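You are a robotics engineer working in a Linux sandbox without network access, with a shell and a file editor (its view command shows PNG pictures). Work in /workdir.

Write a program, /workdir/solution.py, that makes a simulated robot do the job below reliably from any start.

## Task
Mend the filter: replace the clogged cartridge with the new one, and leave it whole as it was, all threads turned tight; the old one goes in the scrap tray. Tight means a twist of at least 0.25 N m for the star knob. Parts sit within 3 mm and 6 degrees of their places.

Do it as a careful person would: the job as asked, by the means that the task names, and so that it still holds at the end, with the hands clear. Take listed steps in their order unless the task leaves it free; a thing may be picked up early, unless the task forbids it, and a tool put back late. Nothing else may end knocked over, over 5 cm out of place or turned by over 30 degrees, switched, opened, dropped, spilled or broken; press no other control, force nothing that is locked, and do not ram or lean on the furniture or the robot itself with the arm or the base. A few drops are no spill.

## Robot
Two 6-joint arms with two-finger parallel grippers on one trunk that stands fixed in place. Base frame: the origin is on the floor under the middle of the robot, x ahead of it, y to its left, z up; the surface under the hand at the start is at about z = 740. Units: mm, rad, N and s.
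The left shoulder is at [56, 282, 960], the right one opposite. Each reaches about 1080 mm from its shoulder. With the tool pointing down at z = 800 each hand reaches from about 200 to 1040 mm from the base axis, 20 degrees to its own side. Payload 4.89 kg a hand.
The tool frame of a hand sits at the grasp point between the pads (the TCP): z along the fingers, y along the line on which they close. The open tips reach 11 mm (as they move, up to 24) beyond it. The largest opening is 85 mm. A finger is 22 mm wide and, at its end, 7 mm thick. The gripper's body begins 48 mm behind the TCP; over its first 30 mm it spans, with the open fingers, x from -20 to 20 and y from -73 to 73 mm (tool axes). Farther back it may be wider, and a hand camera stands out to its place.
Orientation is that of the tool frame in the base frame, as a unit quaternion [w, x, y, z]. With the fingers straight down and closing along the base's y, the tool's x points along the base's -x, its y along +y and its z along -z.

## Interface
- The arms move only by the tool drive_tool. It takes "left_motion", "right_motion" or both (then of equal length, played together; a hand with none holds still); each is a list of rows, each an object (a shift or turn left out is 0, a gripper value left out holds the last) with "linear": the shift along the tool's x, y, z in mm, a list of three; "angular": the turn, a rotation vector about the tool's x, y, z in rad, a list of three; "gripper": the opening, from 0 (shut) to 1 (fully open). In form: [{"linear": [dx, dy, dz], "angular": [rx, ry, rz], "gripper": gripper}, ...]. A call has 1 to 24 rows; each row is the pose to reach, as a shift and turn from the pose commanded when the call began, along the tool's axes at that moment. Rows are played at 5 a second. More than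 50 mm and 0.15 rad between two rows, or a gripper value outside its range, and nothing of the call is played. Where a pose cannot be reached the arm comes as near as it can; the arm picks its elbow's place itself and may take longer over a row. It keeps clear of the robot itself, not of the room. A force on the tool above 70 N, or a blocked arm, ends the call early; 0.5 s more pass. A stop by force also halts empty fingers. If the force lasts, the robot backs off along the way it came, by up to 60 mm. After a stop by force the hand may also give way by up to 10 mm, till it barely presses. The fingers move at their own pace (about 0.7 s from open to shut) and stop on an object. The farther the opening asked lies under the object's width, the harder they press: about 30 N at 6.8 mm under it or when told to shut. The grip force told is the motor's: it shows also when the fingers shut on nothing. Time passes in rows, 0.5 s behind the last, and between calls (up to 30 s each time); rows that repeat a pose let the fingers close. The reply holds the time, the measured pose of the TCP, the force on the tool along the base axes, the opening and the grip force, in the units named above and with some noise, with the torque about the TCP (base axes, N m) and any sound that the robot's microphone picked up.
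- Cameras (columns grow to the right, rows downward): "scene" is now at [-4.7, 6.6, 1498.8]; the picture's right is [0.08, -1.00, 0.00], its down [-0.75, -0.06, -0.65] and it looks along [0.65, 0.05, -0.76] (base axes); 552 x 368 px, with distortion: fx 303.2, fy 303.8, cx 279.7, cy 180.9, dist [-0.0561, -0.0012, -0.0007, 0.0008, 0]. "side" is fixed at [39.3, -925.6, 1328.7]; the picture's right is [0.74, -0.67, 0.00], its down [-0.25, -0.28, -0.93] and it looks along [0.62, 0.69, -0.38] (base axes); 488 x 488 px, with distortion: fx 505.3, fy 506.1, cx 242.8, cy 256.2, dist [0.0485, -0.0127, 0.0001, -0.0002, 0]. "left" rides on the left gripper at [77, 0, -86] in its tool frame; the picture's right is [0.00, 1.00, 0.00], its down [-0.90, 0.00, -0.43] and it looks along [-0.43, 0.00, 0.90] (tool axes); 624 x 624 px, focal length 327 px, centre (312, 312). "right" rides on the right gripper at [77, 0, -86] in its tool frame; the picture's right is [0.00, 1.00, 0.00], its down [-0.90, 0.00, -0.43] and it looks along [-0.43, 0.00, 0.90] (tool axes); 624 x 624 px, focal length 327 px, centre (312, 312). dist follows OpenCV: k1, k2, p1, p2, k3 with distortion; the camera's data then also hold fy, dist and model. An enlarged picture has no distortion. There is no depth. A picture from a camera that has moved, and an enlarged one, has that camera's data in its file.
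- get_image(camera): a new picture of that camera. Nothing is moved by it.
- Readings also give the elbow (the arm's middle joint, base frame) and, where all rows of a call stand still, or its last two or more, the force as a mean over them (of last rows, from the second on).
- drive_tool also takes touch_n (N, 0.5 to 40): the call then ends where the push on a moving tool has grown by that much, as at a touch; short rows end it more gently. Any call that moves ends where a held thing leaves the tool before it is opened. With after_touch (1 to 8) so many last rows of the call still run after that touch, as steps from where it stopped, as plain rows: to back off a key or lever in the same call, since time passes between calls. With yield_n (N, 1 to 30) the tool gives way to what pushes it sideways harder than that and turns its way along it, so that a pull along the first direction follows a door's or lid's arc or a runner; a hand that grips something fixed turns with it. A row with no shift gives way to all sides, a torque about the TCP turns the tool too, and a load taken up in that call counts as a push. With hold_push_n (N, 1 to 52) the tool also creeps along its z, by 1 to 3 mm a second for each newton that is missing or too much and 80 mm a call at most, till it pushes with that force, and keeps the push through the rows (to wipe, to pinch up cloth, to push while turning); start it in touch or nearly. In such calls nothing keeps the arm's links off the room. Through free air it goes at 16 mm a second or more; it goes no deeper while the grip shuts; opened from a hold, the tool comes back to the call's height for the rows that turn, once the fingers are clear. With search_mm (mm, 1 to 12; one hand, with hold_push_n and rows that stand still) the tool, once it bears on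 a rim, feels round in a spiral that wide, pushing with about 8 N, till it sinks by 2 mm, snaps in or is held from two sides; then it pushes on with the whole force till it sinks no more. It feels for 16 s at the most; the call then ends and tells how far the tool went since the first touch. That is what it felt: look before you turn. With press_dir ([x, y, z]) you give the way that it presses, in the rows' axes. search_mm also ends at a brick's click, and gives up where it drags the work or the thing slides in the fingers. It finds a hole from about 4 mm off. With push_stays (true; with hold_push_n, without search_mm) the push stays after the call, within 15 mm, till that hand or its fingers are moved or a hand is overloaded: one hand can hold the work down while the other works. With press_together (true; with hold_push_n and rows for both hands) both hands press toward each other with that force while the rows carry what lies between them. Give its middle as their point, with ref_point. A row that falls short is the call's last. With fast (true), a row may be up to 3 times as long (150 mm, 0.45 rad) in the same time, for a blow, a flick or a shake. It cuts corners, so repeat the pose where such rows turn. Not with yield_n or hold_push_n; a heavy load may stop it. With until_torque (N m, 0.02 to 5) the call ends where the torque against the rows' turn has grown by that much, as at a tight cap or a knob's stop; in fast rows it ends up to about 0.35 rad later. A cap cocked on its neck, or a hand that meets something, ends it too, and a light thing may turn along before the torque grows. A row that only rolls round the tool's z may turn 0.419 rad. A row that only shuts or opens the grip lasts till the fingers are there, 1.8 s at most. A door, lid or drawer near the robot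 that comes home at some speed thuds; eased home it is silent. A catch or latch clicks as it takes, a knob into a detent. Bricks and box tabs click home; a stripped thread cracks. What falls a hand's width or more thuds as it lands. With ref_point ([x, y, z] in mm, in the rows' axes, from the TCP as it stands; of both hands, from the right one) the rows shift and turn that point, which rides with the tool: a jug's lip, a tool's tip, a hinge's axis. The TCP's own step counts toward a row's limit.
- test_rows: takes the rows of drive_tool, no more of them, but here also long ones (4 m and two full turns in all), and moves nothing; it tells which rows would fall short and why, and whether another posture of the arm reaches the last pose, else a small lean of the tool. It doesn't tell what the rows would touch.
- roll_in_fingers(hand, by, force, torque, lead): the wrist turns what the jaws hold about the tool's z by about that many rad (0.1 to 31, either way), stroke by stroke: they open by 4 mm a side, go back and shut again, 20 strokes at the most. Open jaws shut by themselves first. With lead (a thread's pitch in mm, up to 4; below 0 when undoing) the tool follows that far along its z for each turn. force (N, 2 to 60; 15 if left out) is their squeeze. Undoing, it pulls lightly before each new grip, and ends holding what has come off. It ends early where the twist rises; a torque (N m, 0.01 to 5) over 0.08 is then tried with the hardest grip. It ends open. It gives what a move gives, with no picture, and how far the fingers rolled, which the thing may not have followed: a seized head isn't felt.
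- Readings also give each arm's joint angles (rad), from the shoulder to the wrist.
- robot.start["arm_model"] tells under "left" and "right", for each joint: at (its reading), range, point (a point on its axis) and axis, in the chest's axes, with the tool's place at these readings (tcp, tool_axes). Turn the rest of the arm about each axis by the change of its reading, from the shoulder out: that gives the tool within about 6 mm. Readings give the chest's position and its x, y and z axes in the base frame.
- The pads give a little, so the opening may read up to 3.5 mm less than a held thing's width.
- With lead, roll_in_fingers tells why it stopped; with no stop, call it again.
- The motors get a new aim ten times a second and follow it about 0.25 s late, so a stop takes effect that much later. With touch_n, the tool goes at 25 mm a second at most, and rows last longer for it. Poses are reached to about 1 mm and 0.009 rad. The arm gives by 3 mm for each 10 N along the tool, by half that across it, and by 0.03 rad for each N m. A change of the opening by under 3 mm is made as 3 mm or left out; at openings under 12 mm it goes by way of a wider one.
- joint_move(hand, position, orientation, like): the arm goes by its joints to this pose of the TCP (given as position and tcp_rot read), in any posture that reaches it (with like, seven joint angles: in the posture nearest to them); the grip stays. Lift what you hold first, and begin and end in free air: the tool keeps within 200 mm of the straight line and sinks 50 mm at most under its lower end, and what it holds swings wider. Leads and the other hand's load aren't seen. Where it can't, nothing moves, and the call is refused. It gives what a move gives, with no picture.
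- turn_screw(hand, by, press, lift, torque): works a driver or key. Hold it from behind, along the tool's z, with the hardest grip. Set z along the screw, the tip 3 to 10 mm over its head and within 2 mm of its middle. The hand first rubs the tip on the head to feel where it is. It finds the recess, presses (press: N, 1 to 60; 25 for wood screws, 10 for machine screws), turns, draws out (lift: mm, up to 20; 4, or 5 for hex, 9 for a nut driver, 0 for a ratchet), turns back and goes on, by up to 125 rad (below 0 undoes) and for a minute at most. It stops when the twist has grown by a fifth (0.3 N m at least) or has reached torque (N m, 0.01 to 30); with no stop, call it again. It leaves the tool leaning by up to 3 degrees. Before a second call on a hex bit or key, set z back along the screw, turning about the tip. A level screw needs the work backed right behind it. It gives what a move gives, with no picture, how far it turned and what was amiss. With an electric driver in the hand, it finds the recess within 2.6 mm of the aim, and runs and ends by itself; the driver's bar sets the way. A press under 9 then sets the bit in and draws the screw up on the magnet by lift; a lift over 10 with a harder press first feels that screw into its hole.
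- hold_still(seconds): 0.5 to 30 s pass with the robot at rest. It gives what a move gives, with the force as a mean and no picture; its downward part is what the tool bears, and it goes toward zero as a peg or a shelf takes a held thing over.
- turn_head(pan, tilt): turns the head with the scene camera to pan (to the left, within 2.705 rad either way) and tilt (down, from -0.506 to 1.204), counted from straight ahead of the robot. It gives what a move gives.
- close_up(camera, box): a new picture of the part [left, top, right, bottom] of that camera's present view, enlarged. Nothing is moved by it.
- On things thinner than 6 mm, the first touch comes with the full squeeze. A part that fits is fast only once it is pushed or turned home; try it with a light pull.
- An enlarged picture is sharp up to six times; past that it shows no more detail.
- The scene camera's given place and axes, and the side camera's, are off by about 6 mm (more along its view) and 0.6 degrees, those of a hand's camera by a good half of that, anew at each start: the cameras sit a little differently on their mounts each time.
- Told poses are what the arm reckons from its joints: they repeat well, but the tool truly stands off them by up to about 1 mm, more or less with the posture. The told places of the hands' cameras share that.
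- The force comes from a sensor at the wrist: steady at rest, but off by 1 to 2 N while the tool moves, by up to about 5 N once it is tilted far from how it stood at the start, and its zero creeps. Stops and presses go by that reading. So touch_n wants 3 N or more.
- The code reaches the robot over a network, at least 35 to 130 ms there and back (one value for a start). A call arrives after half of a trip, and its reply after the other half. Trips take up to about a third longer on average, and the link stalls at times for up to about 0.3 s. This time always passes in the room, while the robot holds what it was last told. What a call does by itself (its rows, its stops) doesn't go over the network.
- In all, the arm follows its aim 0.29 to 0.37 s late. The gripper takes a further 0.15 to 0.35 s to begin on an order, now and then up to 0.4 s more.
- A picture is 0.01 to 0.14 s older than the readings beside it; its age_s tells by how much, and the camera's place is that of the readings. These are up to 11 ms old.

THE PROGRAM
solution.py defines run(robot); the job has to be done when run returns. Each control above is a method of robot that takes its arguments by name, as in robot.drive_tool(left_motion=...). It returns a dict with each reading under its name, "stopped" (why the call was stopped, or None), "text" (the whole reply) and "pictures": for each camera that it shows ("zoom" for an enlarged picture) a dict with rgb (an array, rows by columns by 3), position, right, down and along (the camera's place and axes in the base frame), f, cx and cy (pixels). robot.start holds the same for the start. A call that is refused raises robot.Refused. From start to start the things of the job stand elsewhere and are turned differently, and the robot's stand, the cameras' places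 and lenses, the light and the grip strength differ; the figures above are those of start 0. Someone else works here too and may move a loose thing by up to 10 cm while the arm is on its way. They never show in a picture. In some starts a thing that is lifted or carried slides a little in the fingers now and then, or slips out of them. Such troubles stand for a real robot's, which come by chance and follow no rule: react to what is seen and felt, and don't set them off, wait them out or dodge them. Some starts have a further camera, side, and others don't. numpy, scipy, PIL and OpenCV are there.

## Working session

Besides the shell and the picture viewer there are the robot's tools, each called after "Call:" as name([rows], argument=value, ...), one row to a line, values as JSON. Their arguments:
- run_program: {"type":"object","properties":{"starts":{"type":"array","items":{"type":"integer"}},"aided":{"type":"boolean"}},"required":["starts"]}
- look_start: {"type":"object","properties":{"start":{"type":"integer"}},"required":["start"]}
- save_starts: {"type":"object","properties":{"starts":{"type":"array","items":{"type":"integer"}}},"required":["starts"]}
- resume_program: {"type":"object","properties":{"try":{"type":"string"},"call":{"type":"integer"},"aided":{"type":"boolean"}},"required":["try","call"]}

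Start 0 reads:
t: 0.0
left_position: [598.4, 270.5, 1131.6]
left_tcp_rot: [0.001, 0.0, 1.0, 0.0]
left_contact_force: [0.0, 0.0, 0.0]
left_ft_torque: [0.0, 0.0, 0.0]
left_gripper_width: 85.3
left_grasp_force: 0.1
left_joint angles: [0.028, 0.119, 0.0, 1.475, 1.593, 1.571, 0.028]
left_elbow: [110.0, 412.0, 1382.1]
right_position: [522.6, -203.5, 1122.2]
right_tcp_rot: [0.001, 0.001, 1.0, 0.0]
right_contact_force: [0.0, 0.0, 0.0]
right_ft_torque: [0.0, 0.0, 0.0]
right_gripper_width: 85.3
right_grasp_force: 0.2
right_joint angles: [0.173, 0.003, 0.0, 1.621, 1.625, 1.571, 0.175]
right_elbow: [60.1, -412.9, 1385.0]
chest position: [-0.1, -0.1, 960.0]
chest axes: [[1.0, -0.0002, 0.0], [0.0002, 1.0, 0.0], [0.0, 0.0, 1.0]]
head pan, tilt: [0.082, 0.859]
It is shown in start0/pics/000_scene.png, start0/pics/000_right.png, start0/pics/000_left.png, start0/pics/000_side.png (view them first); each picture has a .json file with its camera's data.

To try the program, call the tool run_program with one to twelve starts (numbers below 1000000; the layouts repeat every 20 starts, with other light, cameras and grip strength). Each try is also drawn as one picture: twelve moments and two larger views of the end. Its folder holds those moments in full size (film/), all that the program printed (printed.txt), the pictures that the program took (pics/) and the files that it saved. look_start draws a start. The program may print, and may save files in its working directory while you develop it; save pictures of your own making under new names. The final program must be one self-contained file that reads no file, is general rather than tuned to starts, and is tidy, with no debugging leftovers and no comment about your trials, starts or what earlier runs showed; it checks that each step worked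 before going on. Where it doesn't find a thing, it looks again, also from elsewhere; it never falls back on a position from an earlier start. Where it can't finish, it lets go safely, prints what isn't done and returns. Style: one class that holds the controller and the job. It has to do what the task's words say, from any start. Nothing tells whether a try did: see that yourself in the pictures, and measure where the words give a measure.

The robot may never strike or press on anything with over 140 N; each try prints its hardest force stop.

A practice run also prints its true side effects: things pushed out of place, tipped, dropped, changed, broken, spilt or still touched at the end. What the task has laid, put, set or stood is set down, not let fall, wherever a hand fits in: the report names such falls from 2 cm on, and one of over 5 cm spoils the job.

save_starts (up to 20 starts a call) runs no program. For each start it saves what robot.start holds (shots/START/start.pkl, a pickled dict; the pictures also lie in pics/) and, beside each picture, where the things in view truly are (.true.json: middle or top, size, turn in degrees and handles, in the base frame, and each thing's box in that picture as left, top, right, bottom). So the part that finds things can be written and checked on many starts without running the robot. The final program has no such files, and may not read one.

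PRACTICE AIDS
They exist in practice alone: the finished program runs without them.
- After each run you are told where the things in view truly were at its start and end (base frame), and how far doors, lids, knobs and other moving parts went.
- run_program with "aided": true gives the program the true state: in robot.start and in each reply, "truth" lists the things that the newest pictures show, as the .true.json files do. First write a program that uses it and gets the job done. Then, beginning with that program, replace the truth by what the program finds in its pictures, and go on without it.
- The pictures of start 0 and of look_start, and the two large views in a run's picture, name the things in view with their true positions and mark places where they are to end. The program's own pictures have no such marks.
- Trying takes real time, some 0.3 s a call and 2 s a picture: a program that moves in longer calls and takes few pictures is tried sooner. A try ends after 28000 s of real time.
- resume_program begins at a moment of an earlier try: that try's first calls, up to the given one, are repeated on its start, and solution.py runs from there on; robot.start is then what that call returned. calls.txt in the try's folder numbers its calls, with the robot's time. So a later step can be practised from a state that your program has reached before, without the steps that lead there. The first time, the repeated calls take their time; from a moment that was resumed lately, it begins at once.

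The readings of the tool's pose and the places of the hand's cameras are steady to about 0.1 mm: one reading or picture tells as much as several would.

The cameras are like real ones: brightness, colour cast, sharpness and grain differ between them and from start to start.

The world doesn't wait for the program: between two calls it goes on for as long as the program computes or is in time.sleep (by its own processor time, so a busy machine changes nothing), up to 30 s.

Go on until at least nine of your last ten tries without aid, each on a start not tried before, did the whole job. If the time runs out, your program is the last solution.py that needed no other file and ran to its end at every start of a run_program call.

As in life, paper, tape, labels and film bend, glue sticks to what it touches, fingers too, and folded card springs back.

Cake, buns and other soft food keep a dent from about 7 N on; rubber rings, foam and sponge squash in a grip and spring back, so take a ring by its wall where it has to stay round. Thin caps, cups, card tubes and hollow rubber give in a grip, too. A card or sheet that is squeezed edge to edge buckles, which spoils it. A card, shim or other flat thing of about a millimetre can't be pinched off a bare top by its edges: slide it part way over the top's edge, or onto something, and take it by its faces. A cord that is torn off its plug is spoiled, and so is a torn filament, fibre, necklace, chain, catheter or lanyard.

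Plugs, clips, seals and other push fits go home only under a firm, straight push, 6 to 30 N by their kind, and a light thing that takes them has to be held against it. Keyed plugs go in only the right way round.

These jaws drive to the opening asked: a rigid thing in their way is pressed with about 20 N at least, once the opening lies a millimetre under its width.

```bash
cd /workdir; ls -laR . | head -50; for f in start0/pics/*.json; do echo $f; cat $f; echo; done; nproc; free -g; python3 -V; pip list 2>/dev/null
```

```text
.:
total 16
drwxr-xr-x  4 agent agent 4096 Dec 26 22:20 .
drwxr-xr-x 22 root  root  4096 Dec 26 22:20 ..
drwxr-xr-x  2 agent agent 4096 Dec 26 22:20 pics
drwxr-xr-x  3 agent agent 4096 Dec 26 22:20 start0

./pics:
total 8
drwxr-xr-x 2 agent agent 4096 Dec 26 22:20 .
drwxr-xr-x 4 agent agent 4096 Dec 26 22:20 ..

./start0:
total 12
drwxr-xr-x 3 agent agent 4096 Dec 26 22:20 .
drwxr-xr-x 4 agent agent 4096 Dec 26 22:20 ..
drwxr-xr-x 2 agent agent 4096 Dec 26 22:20 pics

./start0/pics:
total 1556
drwxr-xr-x 2 agent agent   4096 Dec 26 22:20 .
drwxr-xr-x 3 agent agent   4096 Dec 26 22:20 ..
-rw-r--r-- 1 agent agent    194 Jan  1  1970 000_left.json
-rw-r--r-- 1 agent agent 456065 Jan  1  1970 000_left.png
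-rw-r--r-- 1 agent agent    190 Jan  1  1970 000_right.json
-rw-r--r-- 1 agent agent 464611 Jan  1  1970 000_right.png
-rw-r--r-- 1 agent agent    272 Jan  1  1970 000_scene.json
-rw-r--r-- 1 agent agent 293884 Jan  1  1970 000_scene.png
-rw-r--r-- 1 agent agent    274 Jan  1  1970 000_side.json
-rw-r--r-- 1 agent agent 345746 Jan  1  1970 000_side.png
start0/pics/000_left.json
{"position": [522.8, 270.8, 1218.2], "right": [-0.001, 1.0, -0.0007], "down": [0.9022, 0.0011, 0.4313], "along": [0.4313, -0.0003, -0.9022], "f": 327.3, "cx": 312.0, "cy": 312.0, "age_s": 0.034}
start0/pics/000_right.json
{"position": [446.1, -202.7, 1208.1], "right": [0.0005, 1.0, 0.0], "down": [0.9024, -0.0004, 0.431], "along": [0.431, -0.0002, -0.9024], "f": 327.3, "cx": 312.0, "cy": 312.0, "age_s": 0.029}
start0/pics/000_scene.json
{"position": [-4.7, 6.6, 1498.8], "right": [0.0811, -0.9967, 0.0], "down": [-0.7544, -0.0614, -0.6535], "along": [0.6514, 0.053, -0.7569], "f": 303.2, "cx": 279.7, "cy": 180.9, "fy": 303.8, "dist": [-0.0561, -0.0012, -0.0007, 0.0008, 0], "model": "radial", "age_s": 0.025}
start0/pics/000_side.json
{"position": [39.3, -925.6, 1328.7], "right": [0.7427, -0.6696, 0.0], "down": [-0.2518, -0.2793, -0.9266], "along": [0.6205, 0.6882, -0.376], "f": 505.3, "cx": 242.8, "cy": 256.2, "fy": 506.1, "dist": [0.0485, -0.0127, 0.0001, -0.0002, 0], "model": "radial", "age_s": 0.087}
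2
               total        used        free      shared  buff/cache   available
Mem:               3           0           3           0           0           3
Swap:              0           0           0
Python 3.13.15
```

View /workdir/start0/pics/000_scene.png

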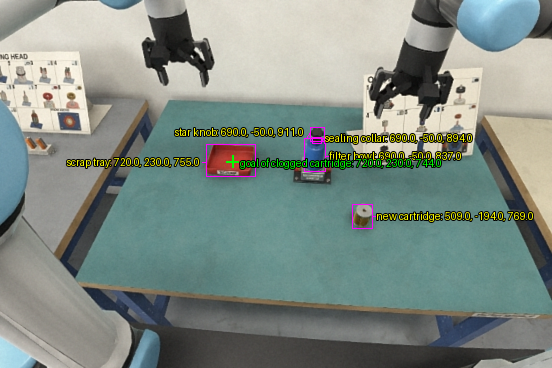

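View /workdir/start0/pics/000_right.png

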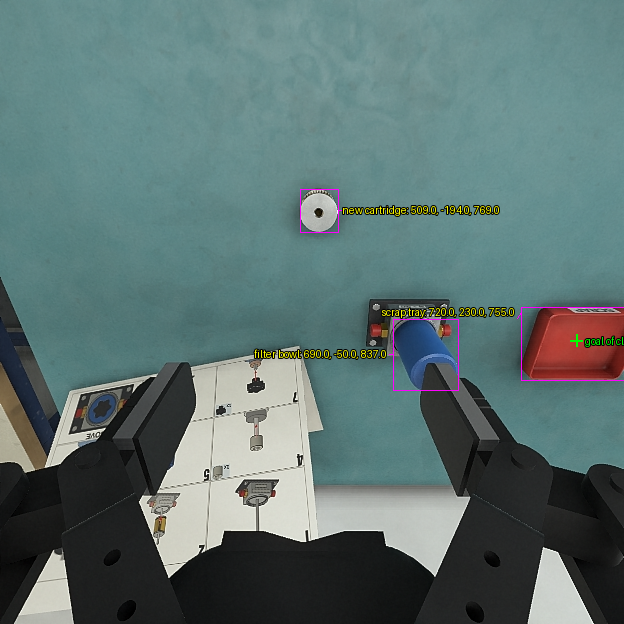

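View /workdir/start0/pics/000_left.png

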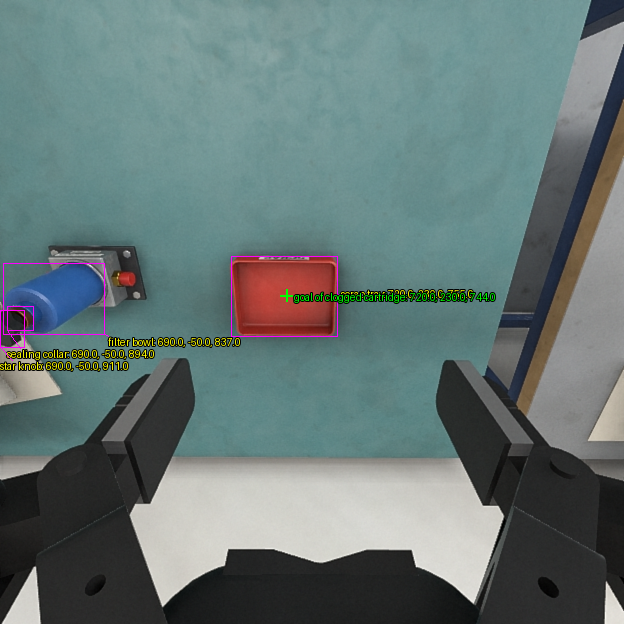

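View /workdir/start0/pics/000_side.png

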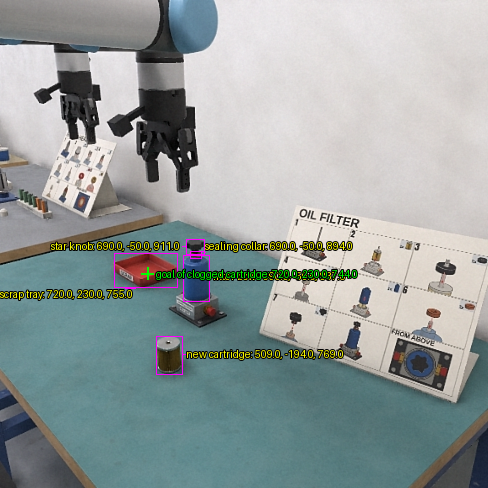

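Call:
save_starts(starts=[0,1,2,3,4,5,6,7,8,9,10,11,12,13,14,15,16,17,18,19])

```text
shots/0: start.pkl, pics/000_scene.true.json, pics/000_right.true.json, pics/000_left.true.json, pics/000_side.true.json
shots/1: start.pkl, pics/000_scene.true.json, pics/000_right.true.json, pics/000_left.true.json, pics/000_side.true.json
shots/2: start.pkl, pics/000_scene.true.json, pics/000_right.true.json, pics/000_left.true.json, pics/000_side.true.json
shots/3: start.pkl, pics/000_scene.true.json, pics/000_right.true.json, pics/000_left.true.json, pics/000_side.true.json
shots/4: start.pkl, pics/000_scene.true.json, pics/000_right.true.json, pics/000_left.true.json, pics/000_side.true.json
shots/5: start.pkl, pics/000_scene.true.json, pics/000_right.true.json, pics/000_left.true.json, pics/000_side.true.json
shots/6: start.pkl, pics/000_scene.true.json, pics/000_right.true.json, pics/000_left.true.json, pics/000_side.true.json
shots/7: start.pkl, pics/000_scene.true.json, pics/000_right.true.json, pics/000_left.true.json, pics/000_side.true.json
shots/8: start.pkl, pics/000_scene.true.json, pics/000_right.true.json, pics/000_left.true.json, pics/000_side.true.json
shots/9: start.pkl, pics/000_scene.true.json, pics/000_right.true.json, pics/000_left.true.json, pics/000_side.true.json
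shots/10: start.pkl, pics/000_scene.true.json, pics/000_right.true.json, pics/000_left.true.json, pics/000_side.true.json
shots/11: start.pkl, pics/000_scene.true.json, pics/000_right.true.json, pics/000_left.true.json, pics/000_side.true.json
shots/12: start.pkl, pics/000_scene.true.json, pics/000_right.true.json, pics/000_left.true.json, pics/000_side.true.json
shots/13: start.pkl, pics/000_scene.true.json, pics/000_right.true.json, pics/000_left.true.json, pics/000_side.true.json
shots/14: start.pkl, pics/000_scene.true.json, pics/000_right.true.json, pics/000_left.true.json, pics/000_side.true.json
shots/15: start.pkl, pics/000_scene.true.json, pics/000_right.true.json, pics/000_left.true.json, pics/000_side.true.json
shots/16: start.pkl, pics/000_scene.true.json, pics/000_right.true.json, pics/000_left.true.json, pics/000_side.true.json
shots/17: start.pkl, pics/000_scene.true.json, pics/000_right.true.json, pics/000_left.true.json, pics/000_side.true.json
shots/18: start.pkl, pics/000_scene.true.json, pics/000_right.true.json, pics/000_left.true.json, pics/000_side.true.json
shots/19: start.pkl, pics/000_scene.true.json, pics/000_right.true.json, pics/000_left.true.json, pics/000_side.true.json
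```

```bash
cd /workdir; ls shots/0 shots/0/pics; for f in shots/0/pics/*.true.json; do echo $f; cat $f; echo; done; python3 -c "
import pickle
s=pickle.load(open('shots/0/start.pkl','rb'))
for k,v in s.items():
    if k=='pictures':
        for c,p in v.items(): print(c,{a:(b.shape if a=='rgb' else b) for a,b in p.items()})
    else: print(k,':',v)
"
```

```text
shots/0:
pics
start.pkl

shots/0/pics:
000_left.json
000_left.png
000_left.true.json
000_right.json
000_right.png
000_right.true.json
000_scene.json
000_scene.png
000_scene.true.json
000_side.json
000_side.png
000_side.true.json
shots/0/pics/000_left.true.json
{"time_s": 0.0, "things": [{"name": "new cartridge", "centre": [509.0, -194.0, 769.0], "size": [46.0, 46.0, 58.0], "yaw": -63.0, "tilt": 0, "foot_top_z": [740.0, 798.0]}, {"name": "filter bowl", "centre": [690.0, -50.0, 837.0], "size": [60.0, 60.0, 106.0], "yaw": -90.0, "tilt": 0, "foot_top_z": [784.0, 890.0], "box": [3, 263, 104, 334]}, {"name": "sealing collar", "centre": [690.0, -50.0, 894.0], "size": [26.0, 26.0, 8.0], "yaw": -90.0, "tilt": 0, "foot_top_z": [890.0, 898.0], "box": [7, 306, 33, 330]}, {"name": "star knob", "centre": [690.0, -50.0, 911.0], "size": [40.0, 38.0, 26.0], "yaw": -90.0, "tilt": 0, "foot_top_z": [898.0, 924.0], "box": [0, 310, 24, 347]}, {"name": "scrap", "top": [720.0, 230.0, 744.0], "size": [144.0, 114.0], "yaw": -90.0}, {"name": "scrap tray", "centre": [720.0, 230.0, 755.0], "size": [150.0, 120.0, 30.0], "yaw": -90.0, "tilt": 0, "foot_top_z": [740.0, 770.0], "box": [231, 256, 337, 336]}]}
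shots/0/pics/000_right.true.json
{"time_s": 0.0, "things": [{"name": "new cartridge", "centre": [509.0, -194.0, 769.0], "size": [46.0, 46.0, 58.0], "yaw": -63.0, "tilt": 0, "foot_top_z": [740.0, 798.0], "box": [300, 189, 338, 232]}, {"name": "filter bowl", "centre": [690.0, -50.0, 837.0], "size": [60.0, 60.0, 106.0], "yaw": -90.0, "tilt": 0, "foot_top_z": [784.0, 890.0], "box": [393, 319, 458, 390]}, {"name": "sealing collar", "centre": [690.0, -50.0, 894.0], "size": [26.0, 26.0, 8.0], "yaw": -90.0, "tilt": 0, "foot_top_z": [890.0, 898.0]}, {"name": "star knob", "centre": [690.0, -50.0, 911.0], "size": [40.0, 38.0, 26.0], "yaw": -90.0, "tilt": 0, "foot_top_z": [898.0, 924.0]}, {"name": "scrap", "top": [720.0, 230.0, 744.0], "size": [144.0, 114.0], "yaw": -90.0}, {"name": "scrap tray", "centre": [720.0, 230.0, 755.0], "size": [150.0, 120.0, 30.0], "yaw": -90.0, "tilt": 0, "foot_top_z": [740.0, 770.0], "box": [521, 307, 624, 380]}]}
shots/0/pics/000_scene.true.json
{"time_s": 0.0, "things": [{"name": "new cartridge", "centre": [509.0, -194.0, 769.0], "size": [46.0, 46.0, 58.0], "yaw": -63.0, "tilt": 0, "foot_top_z": [740.0, 798.0], "box": [352, 204, 372, 228]}, {"name": "filter bowl", "centre": [690.0, -50.0, 837.0], "size": [60.0, 60.0, 106.0], "yaw": -90.0, "tilt": 0, "foot_top_z": [784.0, 890.0], "box": [304, 138, 325, 171]}, {"name": "sealing collar", "centre": [690.0, -50.0, 894.0], "size": [26.0, 26.0, 8.0], "yaw": -90.0, "tilt": 0, "foot_top_z": [890.0, 898.0], "box": [312, 137, 321, 143]}, {"name": "star knob", "centre": [690.0, -50.0, 911.0], "size": [40.0, 38.0, 26.0], "yaw": -90.0, "tilt": 0, "foot_top_z": [898.0, 924.0], "box": [310, 127, 324, 141]}, {"name": "scrap", "top": [720.0, 230.0, 744.0], "size": [144.0, 114.0], "yaw": -90.0}, {"name": "scrap tray", "centre":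 [720.0, 230.0, 755.0], "size": [150.0, 120.0, 30.0], "yaw": -90.0, "tilt": 0, "foot_top_z": [740.0, 770.0], "box": [206, 144, 255, 176]}]}
shots/0/pics/000_side.true.json
{"time_s": 0.0, "things": [{"name": "new cartridge", "centre": [509.0, -194.0, 769.0], "size": [46.0, 46.0, 58.0], "yaw": -63.0, "tilt": 0, "foot_top_z": [740.0, 798.0], "box": [156, 336, 182, 374]}, {"name": "filter bowl", "centre": [690.0, -50.0, 837.0], "size": [60.0, 60.0, 106.0], "yaw": -90.0, "tilt": 0, "foot_top_z": [784.0, 890.0], "box": [183, 255, 209, 301]}, {"name": "sealing collar", "centre": [690.0, -50.0, 894.0], "size": [26.0, 26.0, 8.0], "yaw": -90.0, "tilt": 0, "foot_top_z": [890.0, 898.0], "box": [190, 251, 201, 258]}, {"name": "star knob", "centre": [690.0, -50.0, 911.0], "size": [40.0, 38.0, 26.0], "yaw": -90.0, "tilt": 0, "foot_top_z": [898.0, 924.0], "box": [186, 239, 204, 254]}, {"name": "scrap", "top": [720.0, 230.0, 744.0], "size": [144.0, 114.0], "yaw": -90.0}, {"name": "scrap tray", "centre": [720.0, 230.0, 755.0], "size": [150.0, 120.0, 30.0], "yaw": -90.0, "tilt": 0, "foot_top_z": [740.0, 770.0], "box": [114, 253, 177, 287]}]}
stopped : None
text : t: 0.0
left_position: [598.4, 270.5, 1131.6]
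left_tcp_rot: [0.001, 0.0, 1.0, 0.0]
left_contact_force: [0.0, 0.0, 0.0]
left_ft_torque: [0.0, 0.0, 0.0]
left_gripper_width: 85.3
left_grasp_force: 0.1
left_joint angles: [0.028, 0.119, 0.0, 1.475, 1.593, 1.571, 0.028]
left_elbow: [110.0, 412.0, 1382.1]
right_position: [522.6, -203.5, 1122.2]
right_tcp_rot: [0.001, 0.001, 1.0, 0.0]
right_contact_force: [0.0, 0.0, 0.0]
right_ft_torque: [0.0, 0.0, 0.0]
right_gripper_width: 85.3
right_grasp_force: 0.2
right_joint angles: [0.173, 0.003, 0.0, 1.621, 1.625, 1.571, 0.175]
right_elbow: [60.1, -412.9, 1385.0]
chest position: [-0.1, -0.1, 960.0]
chest axes: [[1.0, -0.0002, 0.0], [0.0002, 1.0, 0.0], [0.0, 0.0, 1.0]]
head pan, tilt: [0.082, 0.859]
t : 0.0
left_position : [598.4, 270.5, 1131.6]
left_tcp_rot : [0.001, 0.0, 1.0, 0.0]
left_contact_force : [0.0, 0.0, 0.0]
left_ft_torque : [0.0, 0.0, 0.0]
left_gripper_width : 85.3
left_grasp_force : 0.1
left_joint angles : [0.028, 0.119, 0.0, 1.475, 1.593, 1.571, 0.028]
left_elbow : [110.0, 412.0, 1382.1]
right_position : [522.6, -203.5, 1122.2]
right_tcp_rot : [0.001, 0.001, 1.0, 0.0]
right_contact_force : [0.0, 0.0, 0.0]
right_ft_torque : [0.0, 0.0, 0.0]
right_gripper_width : 85.3
right_grasp_force : 0.2
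right_joint angles : [0.173, 0.003, 0.0, 1.621, 1.625, 1.571, 0.175]
right_elbow : [60.1, -412.9, 1385.0]
chest position : [-0.1, -0.1, 960.0]
chest axes : [[1.0, -0.0002, 0.0], [0.0002, 1.0, 0.0], [0.0, 0.0, 1.0]]
head pan, tilt : [0.082, 0.859]
scene {'position': array([  -4.7,    6.6, 1498.8]), 'right': array([ 0.0811, -0.9967,  0.    ]), 'down': array([-0.7544, -0.0614, -0.6535]), 'along': array([ 0.6514,  0.053 , -0.7569]), 'f': 303.2, 'cx': 279.7, 'cy': 180.9, 'fy': 303.8, 'dist': array([-0.0561, -0.0012, -0.0007,  0.0008,  0.    ]), 'model': 'radial', 'age_s': 0.025, 'rgb': (368, 552, 3)}
right {'position': array([ 446.1, -202.7, 1208.1]), 'right': array([5.e-04, 1.e+00, 0.e+00]), 'down': array([ 9.024e-01, -4.000e-04,  4.310e-01]), 'along': array([ 4.310e-01, -2.000e-04, -9.024e-01]), 'f': 327.3, 'cx': 312.0, 'cy': 312.0, 'age_s': 0.029, 'rgb': (624, 624, 3)}
left {'position': array([ 522.8,  270.8, 1218.2]), 'right': array([-1.e-03,  1.e+00, -7.e-04]), 'down': array([0.9022, 0.0011, 0.4313]), 'along': array([ 4.313e-01, -3.000e-04, -9.022e-01]), 'f': 327.3, 'cx': 312.0, 'cy': 312.0, 'age_s': 0.034, 'rgb': (624, 624, 3)}
side {'position': array([  39.3, -925.6, 1328.7]), 'right': array([ 0.7427, -0.6696,  0.    ]), 'down': array([-0.2518, -0.2793, -0.9266]), 'along': array([ 0.6205,  0.6882, -0.376 ]), 'f': 505.3, 'cx': 242.8, 'cy': 256.2, 'fy': 506.1, 'dist': array([ 0.0485, -0.0127,  0.0001, -0.0002,  0.    ]), 'model': 'radial', 'age_s': 0.087, 'rgb': (488, 488, 3)}
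arm_model : {'left': {'at': [0.0281, 0.11816, 0.0, 1.47411, 1.59349, 1.57045, 0.02775], 'range': [[-2.96706, 2.96706], [-1.65806, 1.95477], [0.0, 0.0], [0.03491, 2.86234], [-1.15192, 4.76475], [-2.96706, 2.96706], [-3.05433, 3.05433]], 'point': [[60.0, 420.0, 0.0], [56.1, 282.1, 0.0], [56.1, 282.1, 0.0], [109.9, 411.6, 422.0], [501.6, 400.6, 413.6], [498.1, 273.6, 413.6], [598.1, 270.8, 313.7]], 'axis': [[0.0, 0.0, -1.0], [0.0281, 0.9996, 0.0], [0.0, 0.0, 0.0], [0.0281, 0.9996, 0.0], [-0.0281, -0.9996, 0.0], [0.9996, -0.0281, 0.0013], [-0.0013, 0.0004, 1.0]], 'slides': [False, False, False, False, False, False, False], 'tcp': [598.3, 270.7, 171.7], 'tool_axes': [[-1.0, 0.0004, -0.0013], [0.0004, 1.0, -0.0004], [0.0013, -0.0004, -1.0]]}, 'right': {'at': [0.17226, 0.00262, 0.0, 1.62159, 1.62543, 1.57045, 0.17453], 'range': [[-2.96706, 2.96706], [-1.65806, 1.95477], [0.0, 0.0], [0.03491, 2.86234], [-1.15192, 4.76475], [-2.96706, 2.96706], [-3.05433, 3.05433]], 'point': [[60.0, -420.0, 0.0], [36.3, -284.0, 0.0], [36.3, -284.0, 0.0], [59.9, -412.9, 425.0], [445.6, -345.8, 404.0], [423.8, -220.7, 404.0], [522.4, -203.5, 304.1]], 'axis': [[0.0, 0.0, 1.0], [-0.1714, 0.9852, 0.0], [0.0, 0.0, 0.0], [-0.1714, 0.9852, 0.0], [0.1714, -0.9852, 0.0], [-0.9852, -0.1714, -0.0011], [0.001, 0.0005, -1.0]], 'slides': [False, False, False, False, False, False, False], 'tcp': [522.6, -203.4, 162.1], 'tool_axes': [[-1.0, 0.0023, -0.001], [0.0023, 1.0, 0.0005], [0.001, 0.0005, -1.0]]}}
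```

```bash
cd /workdir; python3 -c "
import pickle,json,glob
import numpy as np
from PIL import Image
ims=[]
for i in range(20):
    s=pickle.load(open(f'shots/{i}/start.pkl','rb'))
    ims.append(s['pictures']['scene']['rgb'])
    print(i, list(s['pictures']), [p['rgb'].shape for p in s['pictures'].values()])
print([im.shape for im in ims])
for k in range(2):
    W=Image.new('RGB',(552*3,368*4))
    for j,im in enumerate(ims[k*10:k*10+10]):
        W.paste(Image.fromarray(im),((j%3)*552,(j//3)*368))
    W.save(f'pics/scenes{k}.png')
"
```

```text
0 ['scene', 'right', 'left', 'side'] [(368, 552, 3), (624, 624, 3), (624, 624, 3), (488, 488, 3)]
1 ['scene', 'right', 'left', 'side'] [(368, 552, 3), (624, 624, 3), (624, 624, 3), (488, 488, 3)]
2 ['scene', 'right', 'left', 'side'] [(368, 552, 3), (624, 624, 3), (624, 624, 3), (488, 488, 3)]
3 ['scene', 'right', 'left', 'side'] [(368, 552, 3), (624, 624, 3), (624, 624, 3), (488, 488, 3)]
4 ['scene', 'right', 'left', 'side'] [(368, 552, 3), (624, 624, 3), (624, 624, 3), (488, 488, 3)]
5 ['scene', 'right', 'left', 'side'] [(368, 552, 3), (624, 624, 3), (624, 624, 3), (488, 488, 3)]
6 ['scene', 'right', 'left', 'side'] [(368, 552, 3), (624, 624, 3), (624, 624, 3), (488, 488, 3)]
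7 ['scene', 'right', 'left', 'side'] [(368, 552, 3), (624, 624, 3), (624, 624, 3), (488, 488, 3)]
8 ['scene', 'right', 'left', 'side'] [(368, 552, 3), (624, 624, 3), (624, 624, 3), (488, 488, 3)]
9 ['scene', 'right', 'left', 'side'] [(368, 552, 3), (624, 624, 3), (624, 624, 3), (488, 488, 3)]
10 ['scene', 'right', 'left', 'side'] [(368, 552, 3), (624, 624, 3), (624, 624, 3), (488, 488, 3)]
11 ['scene', 'right', 'left', 'side'] [(368, 552, 3), (624, 624, 3), (624, 624, 3), (488, 488, 3)]
12 ['scene', 'right', 'left', 'side'] [(368, 552, 3), (624, 624, 3), (624, 624, 3), (488, 488, 3)]
13 ['scene', 'right', 'left', 'side'] [(368, 552, 3), (624, 624, 3), (624, 624, 3), (488, 488, 3)]
14 ['scene', 'right', 'left', 'side'] [(368, 552, 3), (624, 624, 3), (624, 624, 3), (488, 488, 3)]
15 ['scene', 'right', 'left', 'side'] [(368, 552, 3), (624, 624, 3), (624, 624, 3), (488, 488, 3)]
16 ['scene', 'right', 'left', 'side'] [(368, 552, 3), (624, 624, 3), (624, 624, 3), (488, 488, 3)]
17 ['scene', 'right', 'left', 'side'] [(368, 552, 3), (624, 624, 3), (624, 624, 3), (488, 488, 3)]
18 ['scene', 'right', 'left', 'side'] [(368, 552, 3), (624, 624, 3), (624, 624, 3), (488, 488, 3)]
19 ['scene', 'right', 'left', 'side'] [(368, 552, 3), (624, 624, 3), (624, 624, 3), (488, 488, 3)]
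[(368, 552, 3), (368, 552, 3), (368, 552, 3), (368, 552, 3), (368, 552, 3), (368, 552, 3), (368, 552, 3), (368, 552, 3), (368, 552, 3), (368, 552, 3), (368, 552, 3), (368, 552, 3), (368, 552, 3), (368, 552, 3), (368, 552, 3), (368, 552, 3), (368, 552, 3), (368, 552, 3), (368, 552, 3), (368, 552, 3)]
```

View /workdir/pics/scenes0.png

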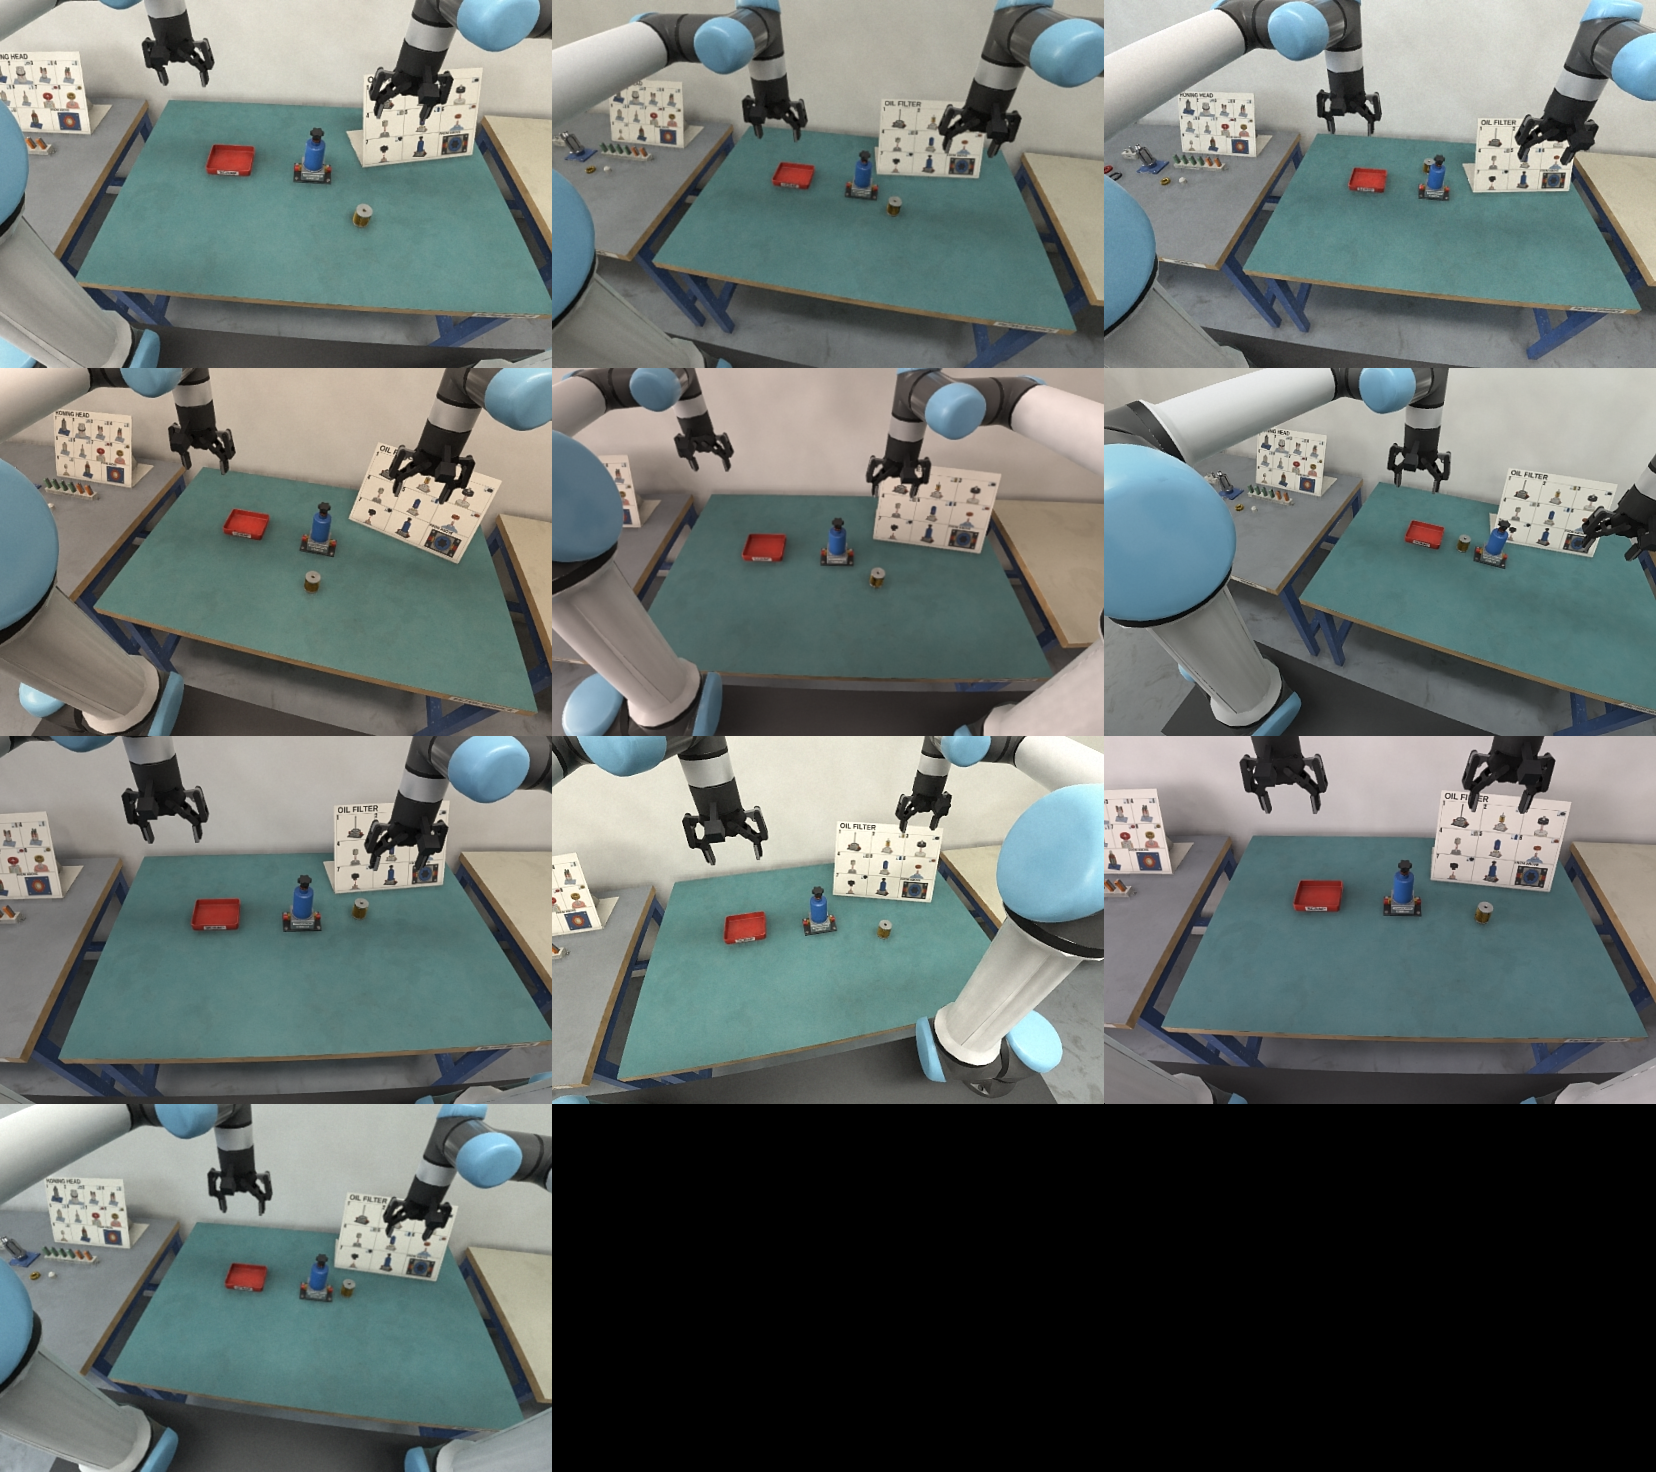

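View /workdir/pics/scenes1.png

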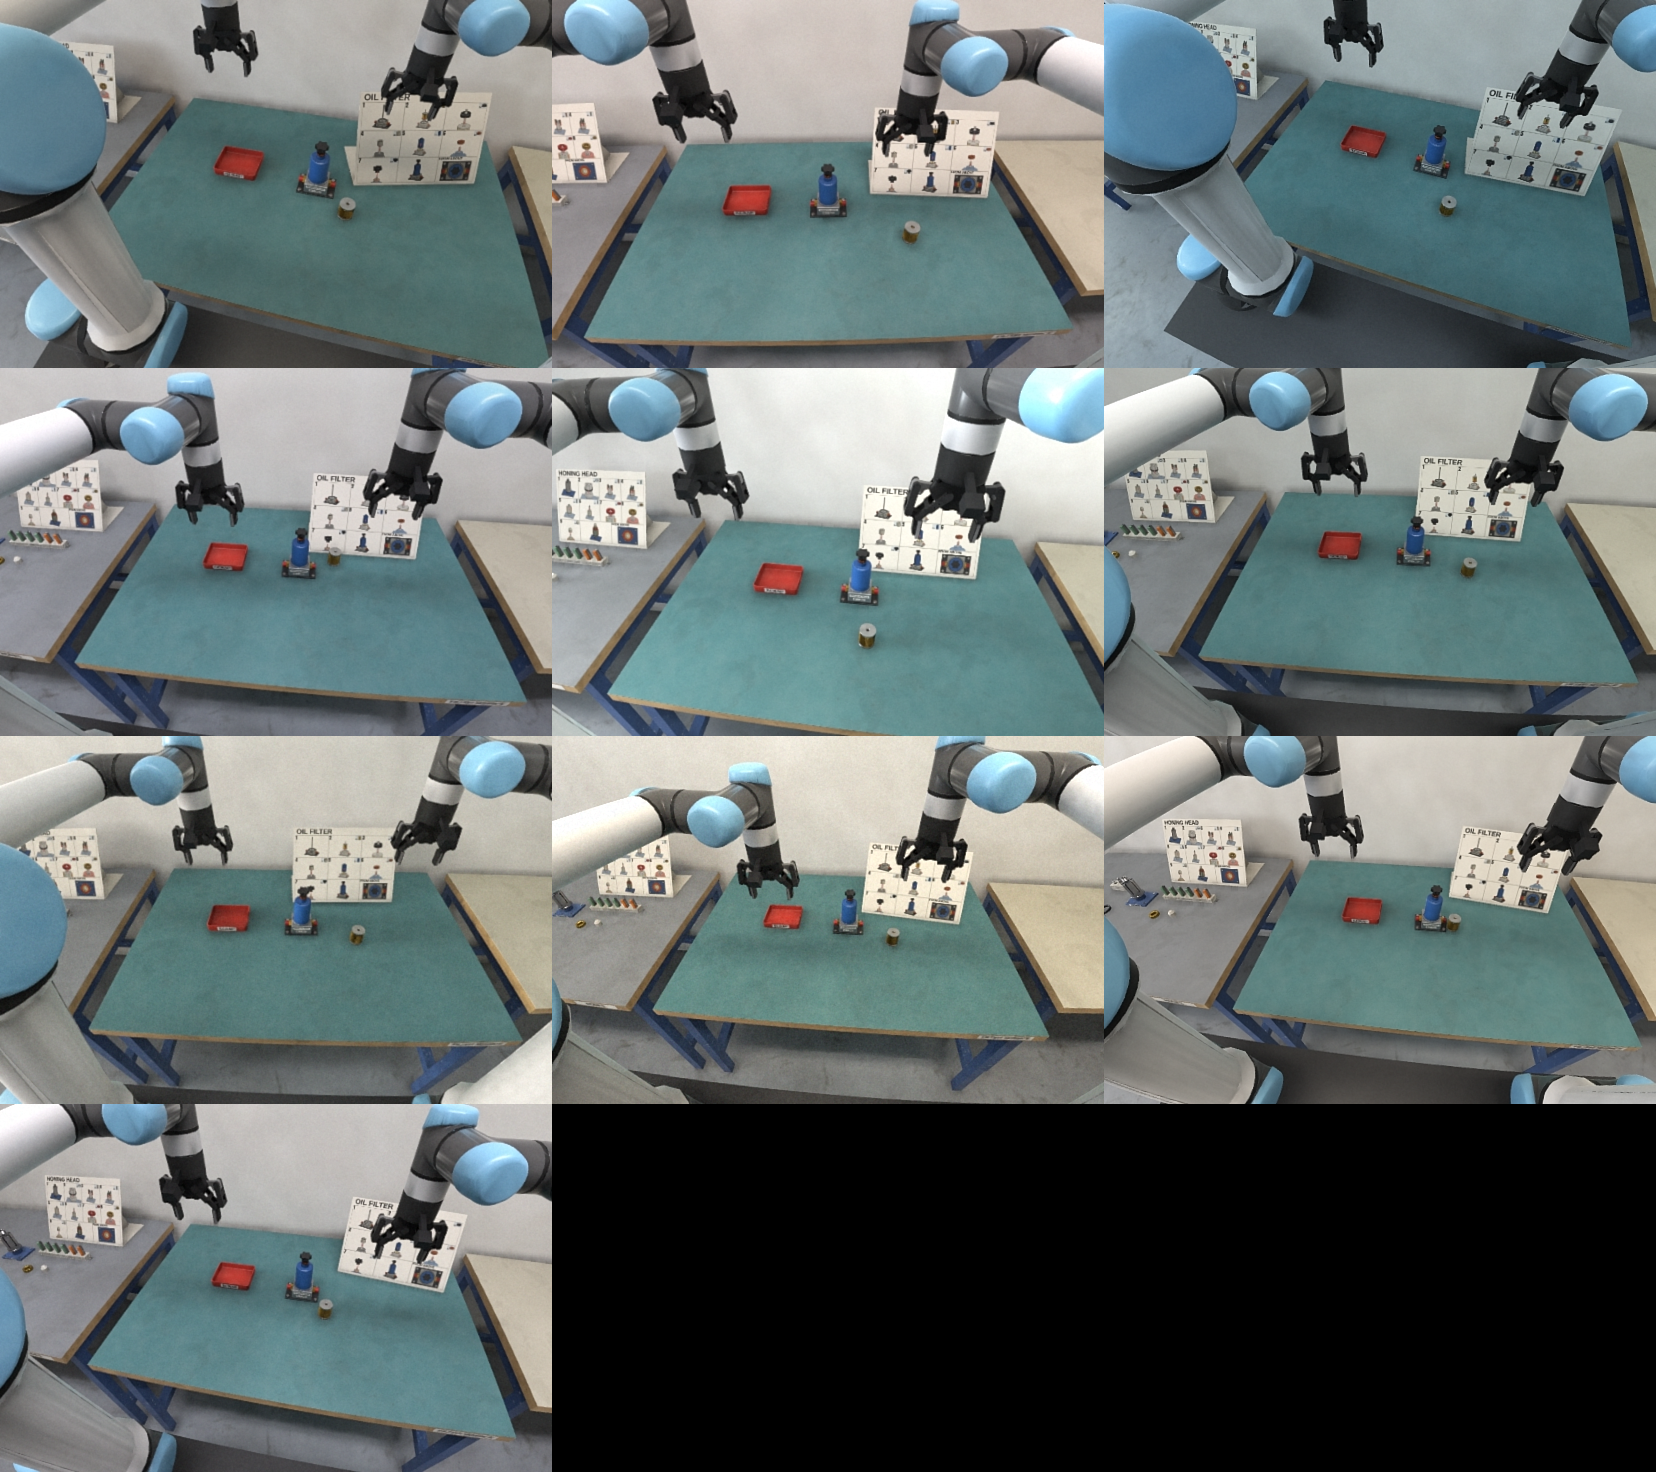

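```bash
cd /workdir; python3 -c "
import pickle,json,glob
for i in range(20):
    s=pickle.load(open(f'shots/{i}/start.pkl','rb'))
    th={}
    for f in glob.glob(f'shots/{i}/pics/*.true.json'):
        for t in json.load(open(f))['things']: th[t['name']]=t
    print(i,'L',s['left_position'],'R',s['right_position'],s['head pan, tilt'],s['chest position'])
    print('   ',' | '.join('%s %s %s %s'%(n,[int(x) for x in t.get('centre',t.get('top'))],[int(x) for x in t['size']],int(t['yaw'])) for n,t in th.items() if n!='scrap'))
"
```

```text
0 L [598.4, 270.5, 1131.6] R [522.6, -203.5, 1122.2] [0.082, 0.859] [-0.1, -0.1, 960.0]
    new cartridge [509, -194, 769] [46, 46, 58] -63 | filter bowl [690, -50, 837] [60, 60, 106] -90 | sealing collar [690, -50, 894] [26, 26, 8] -90 | star knob [690, -50, 911] [40, 38, 26] -90 | scrap tray [720, 230, 755] [150, 120, 30] -90
1 L [545.0, 253.9, 1135.2] R [531.3, -178.5, 1157.0] [0.19, 0.737] [-0.1, 0.2, 960.0]
    new cartridge [704, -72, 769] [46, 46, 58] 140 | filter bowl [790, 50, 837] [60, 60, 106] -90 | sealing collar [790, 50, 894] [26, 26, 8] -90 | star knob [790, 50, 911] [40, 38, 26] -90
2 L [537.5, 158.1, 1177.9] R [485.8, -279.2, 1173.6] [0.134, 0.74] [-0.2, -0.1, 960.0]
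    new cartridge [925, -77, 769] [46, 46, 58] -92 | filter bowl [790, -100, 837] [60, 60, 106] -90 | sealing collar [790, -100, 894] [26, 26, 8] -90 | star knob [790, -100, 911] [40, 38, 26] -90
3 L [541.4, 330.1, 1134.5] R [540.6, -147.8, 1148.0] [0.234, 0.805] [-0.1, -0.0, 960.0]
    new cartridge [551, 43, 769] [46, 46, 58] 83 | filter bowl [740, 50, 837] [60, 60, 106] -90 | sealing collar [740, 50, 894] [26, 26, 8] -90 | star knob [740, 50, 911] [40, 38, 26] -90 | scrap tray [770, 330, 755] [150, 120, 30] -90
4 L [645.3, 363.2, 1117.4] R [542.8, -138.9, 1111.0] [0.023, 0.836] [-0.1, -0.1, 960.0]
    new cartridge [527, -139, 769] [46, 46, 58] 143 | filter bowl [640, 0, 837] [60, 60, 106] -90 | sealing collar [640, 0, 894] [26, 26, 8] -90 | star knob [640, 0, 911] [40, 38, 26] -90 | scrap tray [670, 280, 755] [150, 120, 30] -90 | leaflet [802, -367, 873] [420, 193, 265] -99
5 L [544.5, 133.8, 1159.6] R [507.6, -314.3, 1120.7] [0.337, 0.798] [-0.1, 0.1, 960.0]
    new cartridge [805, -36, 769] [46, 46, 58] -149 | filter bowl [790, -150, 837] [60, 60, 106] -90 | sealing collar [790, -150, 894] [26, 26, 8] -90 | star knob [790, -150, 911] [40, 38, 26] -90
6 L [528.9, 184.9, 1171.2] R [496.7, -259.4, 1118.3] [-0.04, 0.798] [-0.1, -0.1, 960.3]
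    new cartridge [715, -296, 769] [46, 46, 58] -88 | filter bowl [690, -100, 837] [60, 60, 106] -90 | sealing collar [690, -100, 894] [26, 26, 8] -90 | star knob [690, -100, 911] [40, 38, 26] -90
7 L [465.7, 90.6, 1201.7] R [611.0, -393.2, 1140.2] [-0.182, 0.827] [0.1, -0.1, 960.0]
    new cartridge [549, -330, 769] [46, 46, 58] -154 | filter bowl [640, -100, 837] [60, 60, 106] -90 | sealing collar [640, -100, 894] [26, 26, 8] -90 | star knob [640, -100, 911] [40, 38, 26] -90 | leaflet [827, -415, 873] [420, 193, 265] -107
8 L [529.0, 185.5, 1196.1] R [522.5, -203.2, 1208.6] [0.023, 0.862] [-0.0, -0.0, 960.0]
    new cartridge [643, -306, 769] [46, 46, 58] -25 | filter bowl [690, -50, 837] [60, 60, 106] -90 | sealing collar [690, -50, 894] [26, 26, 8] -90 | star knob [690, -50, 911] [40, 38, 26] -90
9 L [532.9, 173.0, 1153.7] R [561.5, -247.8, 1102.7] [0.134, 0.84] [-0.0, 0.0, 959.9]
    new cartridge [651, -167, 769] [46, 46, 58] 59 | filter bowl [640, -50, 837] [60, 60, 106] -90 | sealing collar [640, -50, 894] [26, 26, 8] -90 | star knob [640, -50, 911] [40, 38, 26] -90 | leaflet [872, -338, 873] [420, 193, 265] -93 | scrap tray [670, 230, 755] [150, 120, 30] -90
10 L [611.4, 296.5, 1143.4] R [597.6, -136.6, 1103.6] [0.234, 0.853] [0.0, 0.0, 959.9]
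    new cartridge [547, -54, 769] [46, 46, 58] -105 | filter bowl [640, 50, 837] [60, 60, 106] -90 | sealing collar [640, 50, 894] [26, 26, 8] -90 | star knob [640, 50, 911] [40, 38, 26] -90 | leaflet [816, -251, 873] [420, 193, 265] -75 | scrap tray [670, 330, 755] [150, 120, 30] -90
11 L [502.7, 248.4, 1169.9] R [531.0, -178.0, 1103.8] [-0.014, 0.745] [-0.1, 0.2, 960.0]
    new cartridge [558, -253, 769] [46, 46, 58] -132 | filter bowl [690, 0, 837] [60, 60, 106] -90 | sealing collar [690, 0, 894] [26, 26, 8] -90 | star knob [690, 0, 911] [40, 38, 26] -90 | leaflet [835, -368, 873] [420, 193, 265] -94
12 L [584.0, 297.3, 1142.5] R [533.3, -172.7, 1115.1] [0.314, 0.929] [0.0, 0.1, 960.0]
    new cartridge [467, -34, 769] [46, 46, 58] -175 | filter bowl [640, 50, 837] [60, 60, 106] -90 | sealing collar [640, 50, 894] [26, 26, 8] -90 | star knob [640, 50, 911] [40, 38, 26] -90 | leaflet [753, -273, 873] [420, 193, 265] -86 | scrap tray [670, 330, 755] [150, 120, 30] -90
13 L [521.3, 208.3, 1114.6] R [526.0, -194.2, 1158.5] [0.096, 0.733] [-0.2, -0.1, 959.9]
    new cartridge [792, -130, 769] [46, 46, 58] 94 | filter bowl [740, 0, 837] [60, 60, 106] -90 | sealing collar [740, 0, 894] [26, 26, 8] -90 | star knob [740, 0, 911] [40, 38, 26] -90 | scrap tray [770, 280, 755] [150, 120, 30] -90
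14 L [538.2, 314.5, 1159.3] R [455.2, -131.3, 1204.7] [0.119, 0.674] [-0.1, 0.1, 959.9]
    new cartridge [556, -29, 769] [46, 46, 58] -138 | filter bowl [740, 0, 837] [60, 60, 106] -90 | sealing collar [740, 0, 894] [26, 26, 8] -90 | star knob [740, 0, 911] [40, 38, 26] -90
15 L [537.3, 157.9, 1130.5] R [504.3, -244.1, 1147.5] [0.068, 0.801] [-0.1, -0.1, 960.1]
    new cartridge [625, -241, 769] [46, 46, 58] 40 | filter bowl [690, -50, 837] [60, 60, 106] -90 | sealing collar [690, -50, 894] [26, 26, 8] -90 | star knob [690, -50, 911] [40, 38, 26] -90 | scrap tray [720, 230, 755] [150, 120, 30] -90
16 L [625.3, 220.0, 1108.0] R [587.0, -311.4, 1144.2] [0.033, 0.759] [0.2, 0.2, 959.8]
    new cartridge [680, -250, 769] [46, 46, 58] 93 | filter bowl [740, -50, 837] [60, 60, 106] -90 | sealing collar [740, -50, 894] [26, 26, 8] -90 | star knob [740, -50, 911] [40, 38, 26] -90 | scrap tray [770, 230, 755] [150, 120, 30] -90
17 L [522.6, 202.4, 1106.0] R [533.8, -171.9, 1170.8] [0.077, 0.731] [-0.0, -0.2, 960.0]
    new cartridge [717, -173, 769] [46, 46, 58] -96 | filter bowl [790, 0, 837] [60, 60, 106] -90 | sealing collar [790, 0, 894] [26, 26, 8] -90 | star knob [790, 0, 911] [40, 38, 26] -90
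18 L [526.6, 191.0, 1155.0] R [478.9, -291.5, 1179.4] [0.112, 0.81] [0.1, -0.0, 959.9]
    new cartridge [675, -187, 769] [46, 46, 58] 149 | filter bowl [690, -100, 837] [60, 60, 106] -90 | sealing collar [690, -100, 894] [26, 26, 8] -90 | star knob [690, -100, 911] [40, 38, 26] -90
19 L [538.8, 303.7, 1160.7] R [532.7, -172.4, 1116.3] [0.176, 0.77] [-0.2, 0.2, 960.1]
    new cartridge [646, -39, 769] [46, 46, 58] 141 | filter bowl [740, 50, 837] [60, 60, 106] -90 | sealing collar [740, 50, 894] [26, 26, 8] -90 | star knob [740, 50, 911] [40, 38, 26] -90
```

```bash
cd /workdir; cat > solution.py <<'EOF'
import numpy as np
from PIL import Image
def run(robot):
    r = robot.close_up(camera='side', box=[255,195,488,428])
    print(r['text'])
    r = robot.close_up(camera='side', box=[255,205,375,325])
    r = robot.close_up(camera='side', box=[365,215,485,335])
    r = robot.close_up(camera='side', box=[255,285,375,405])
    r = robot.close_up(camera='side', box=[360,285,480,405])
    r = robot.close_up(camera='side', box=[145,230,245,330])
    r = robot.close_up(camera='side', box=[130,315,210,395])
    r = robot.close_up(camera='left', box=[0,220,160,380])
    r = robot.close_up(camera='right', box=[265,160,370,265])
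    r = robot.close_up(camera='right', box=[50,340,330,620])
    print({k:(v.shape if k=='rgb' else v) for k,v in r['pictures']['zoom'].items()})
    print(list(r.keys()))
    print([a for a in dir(robot)])
EOF
```

```text
(no output)
```

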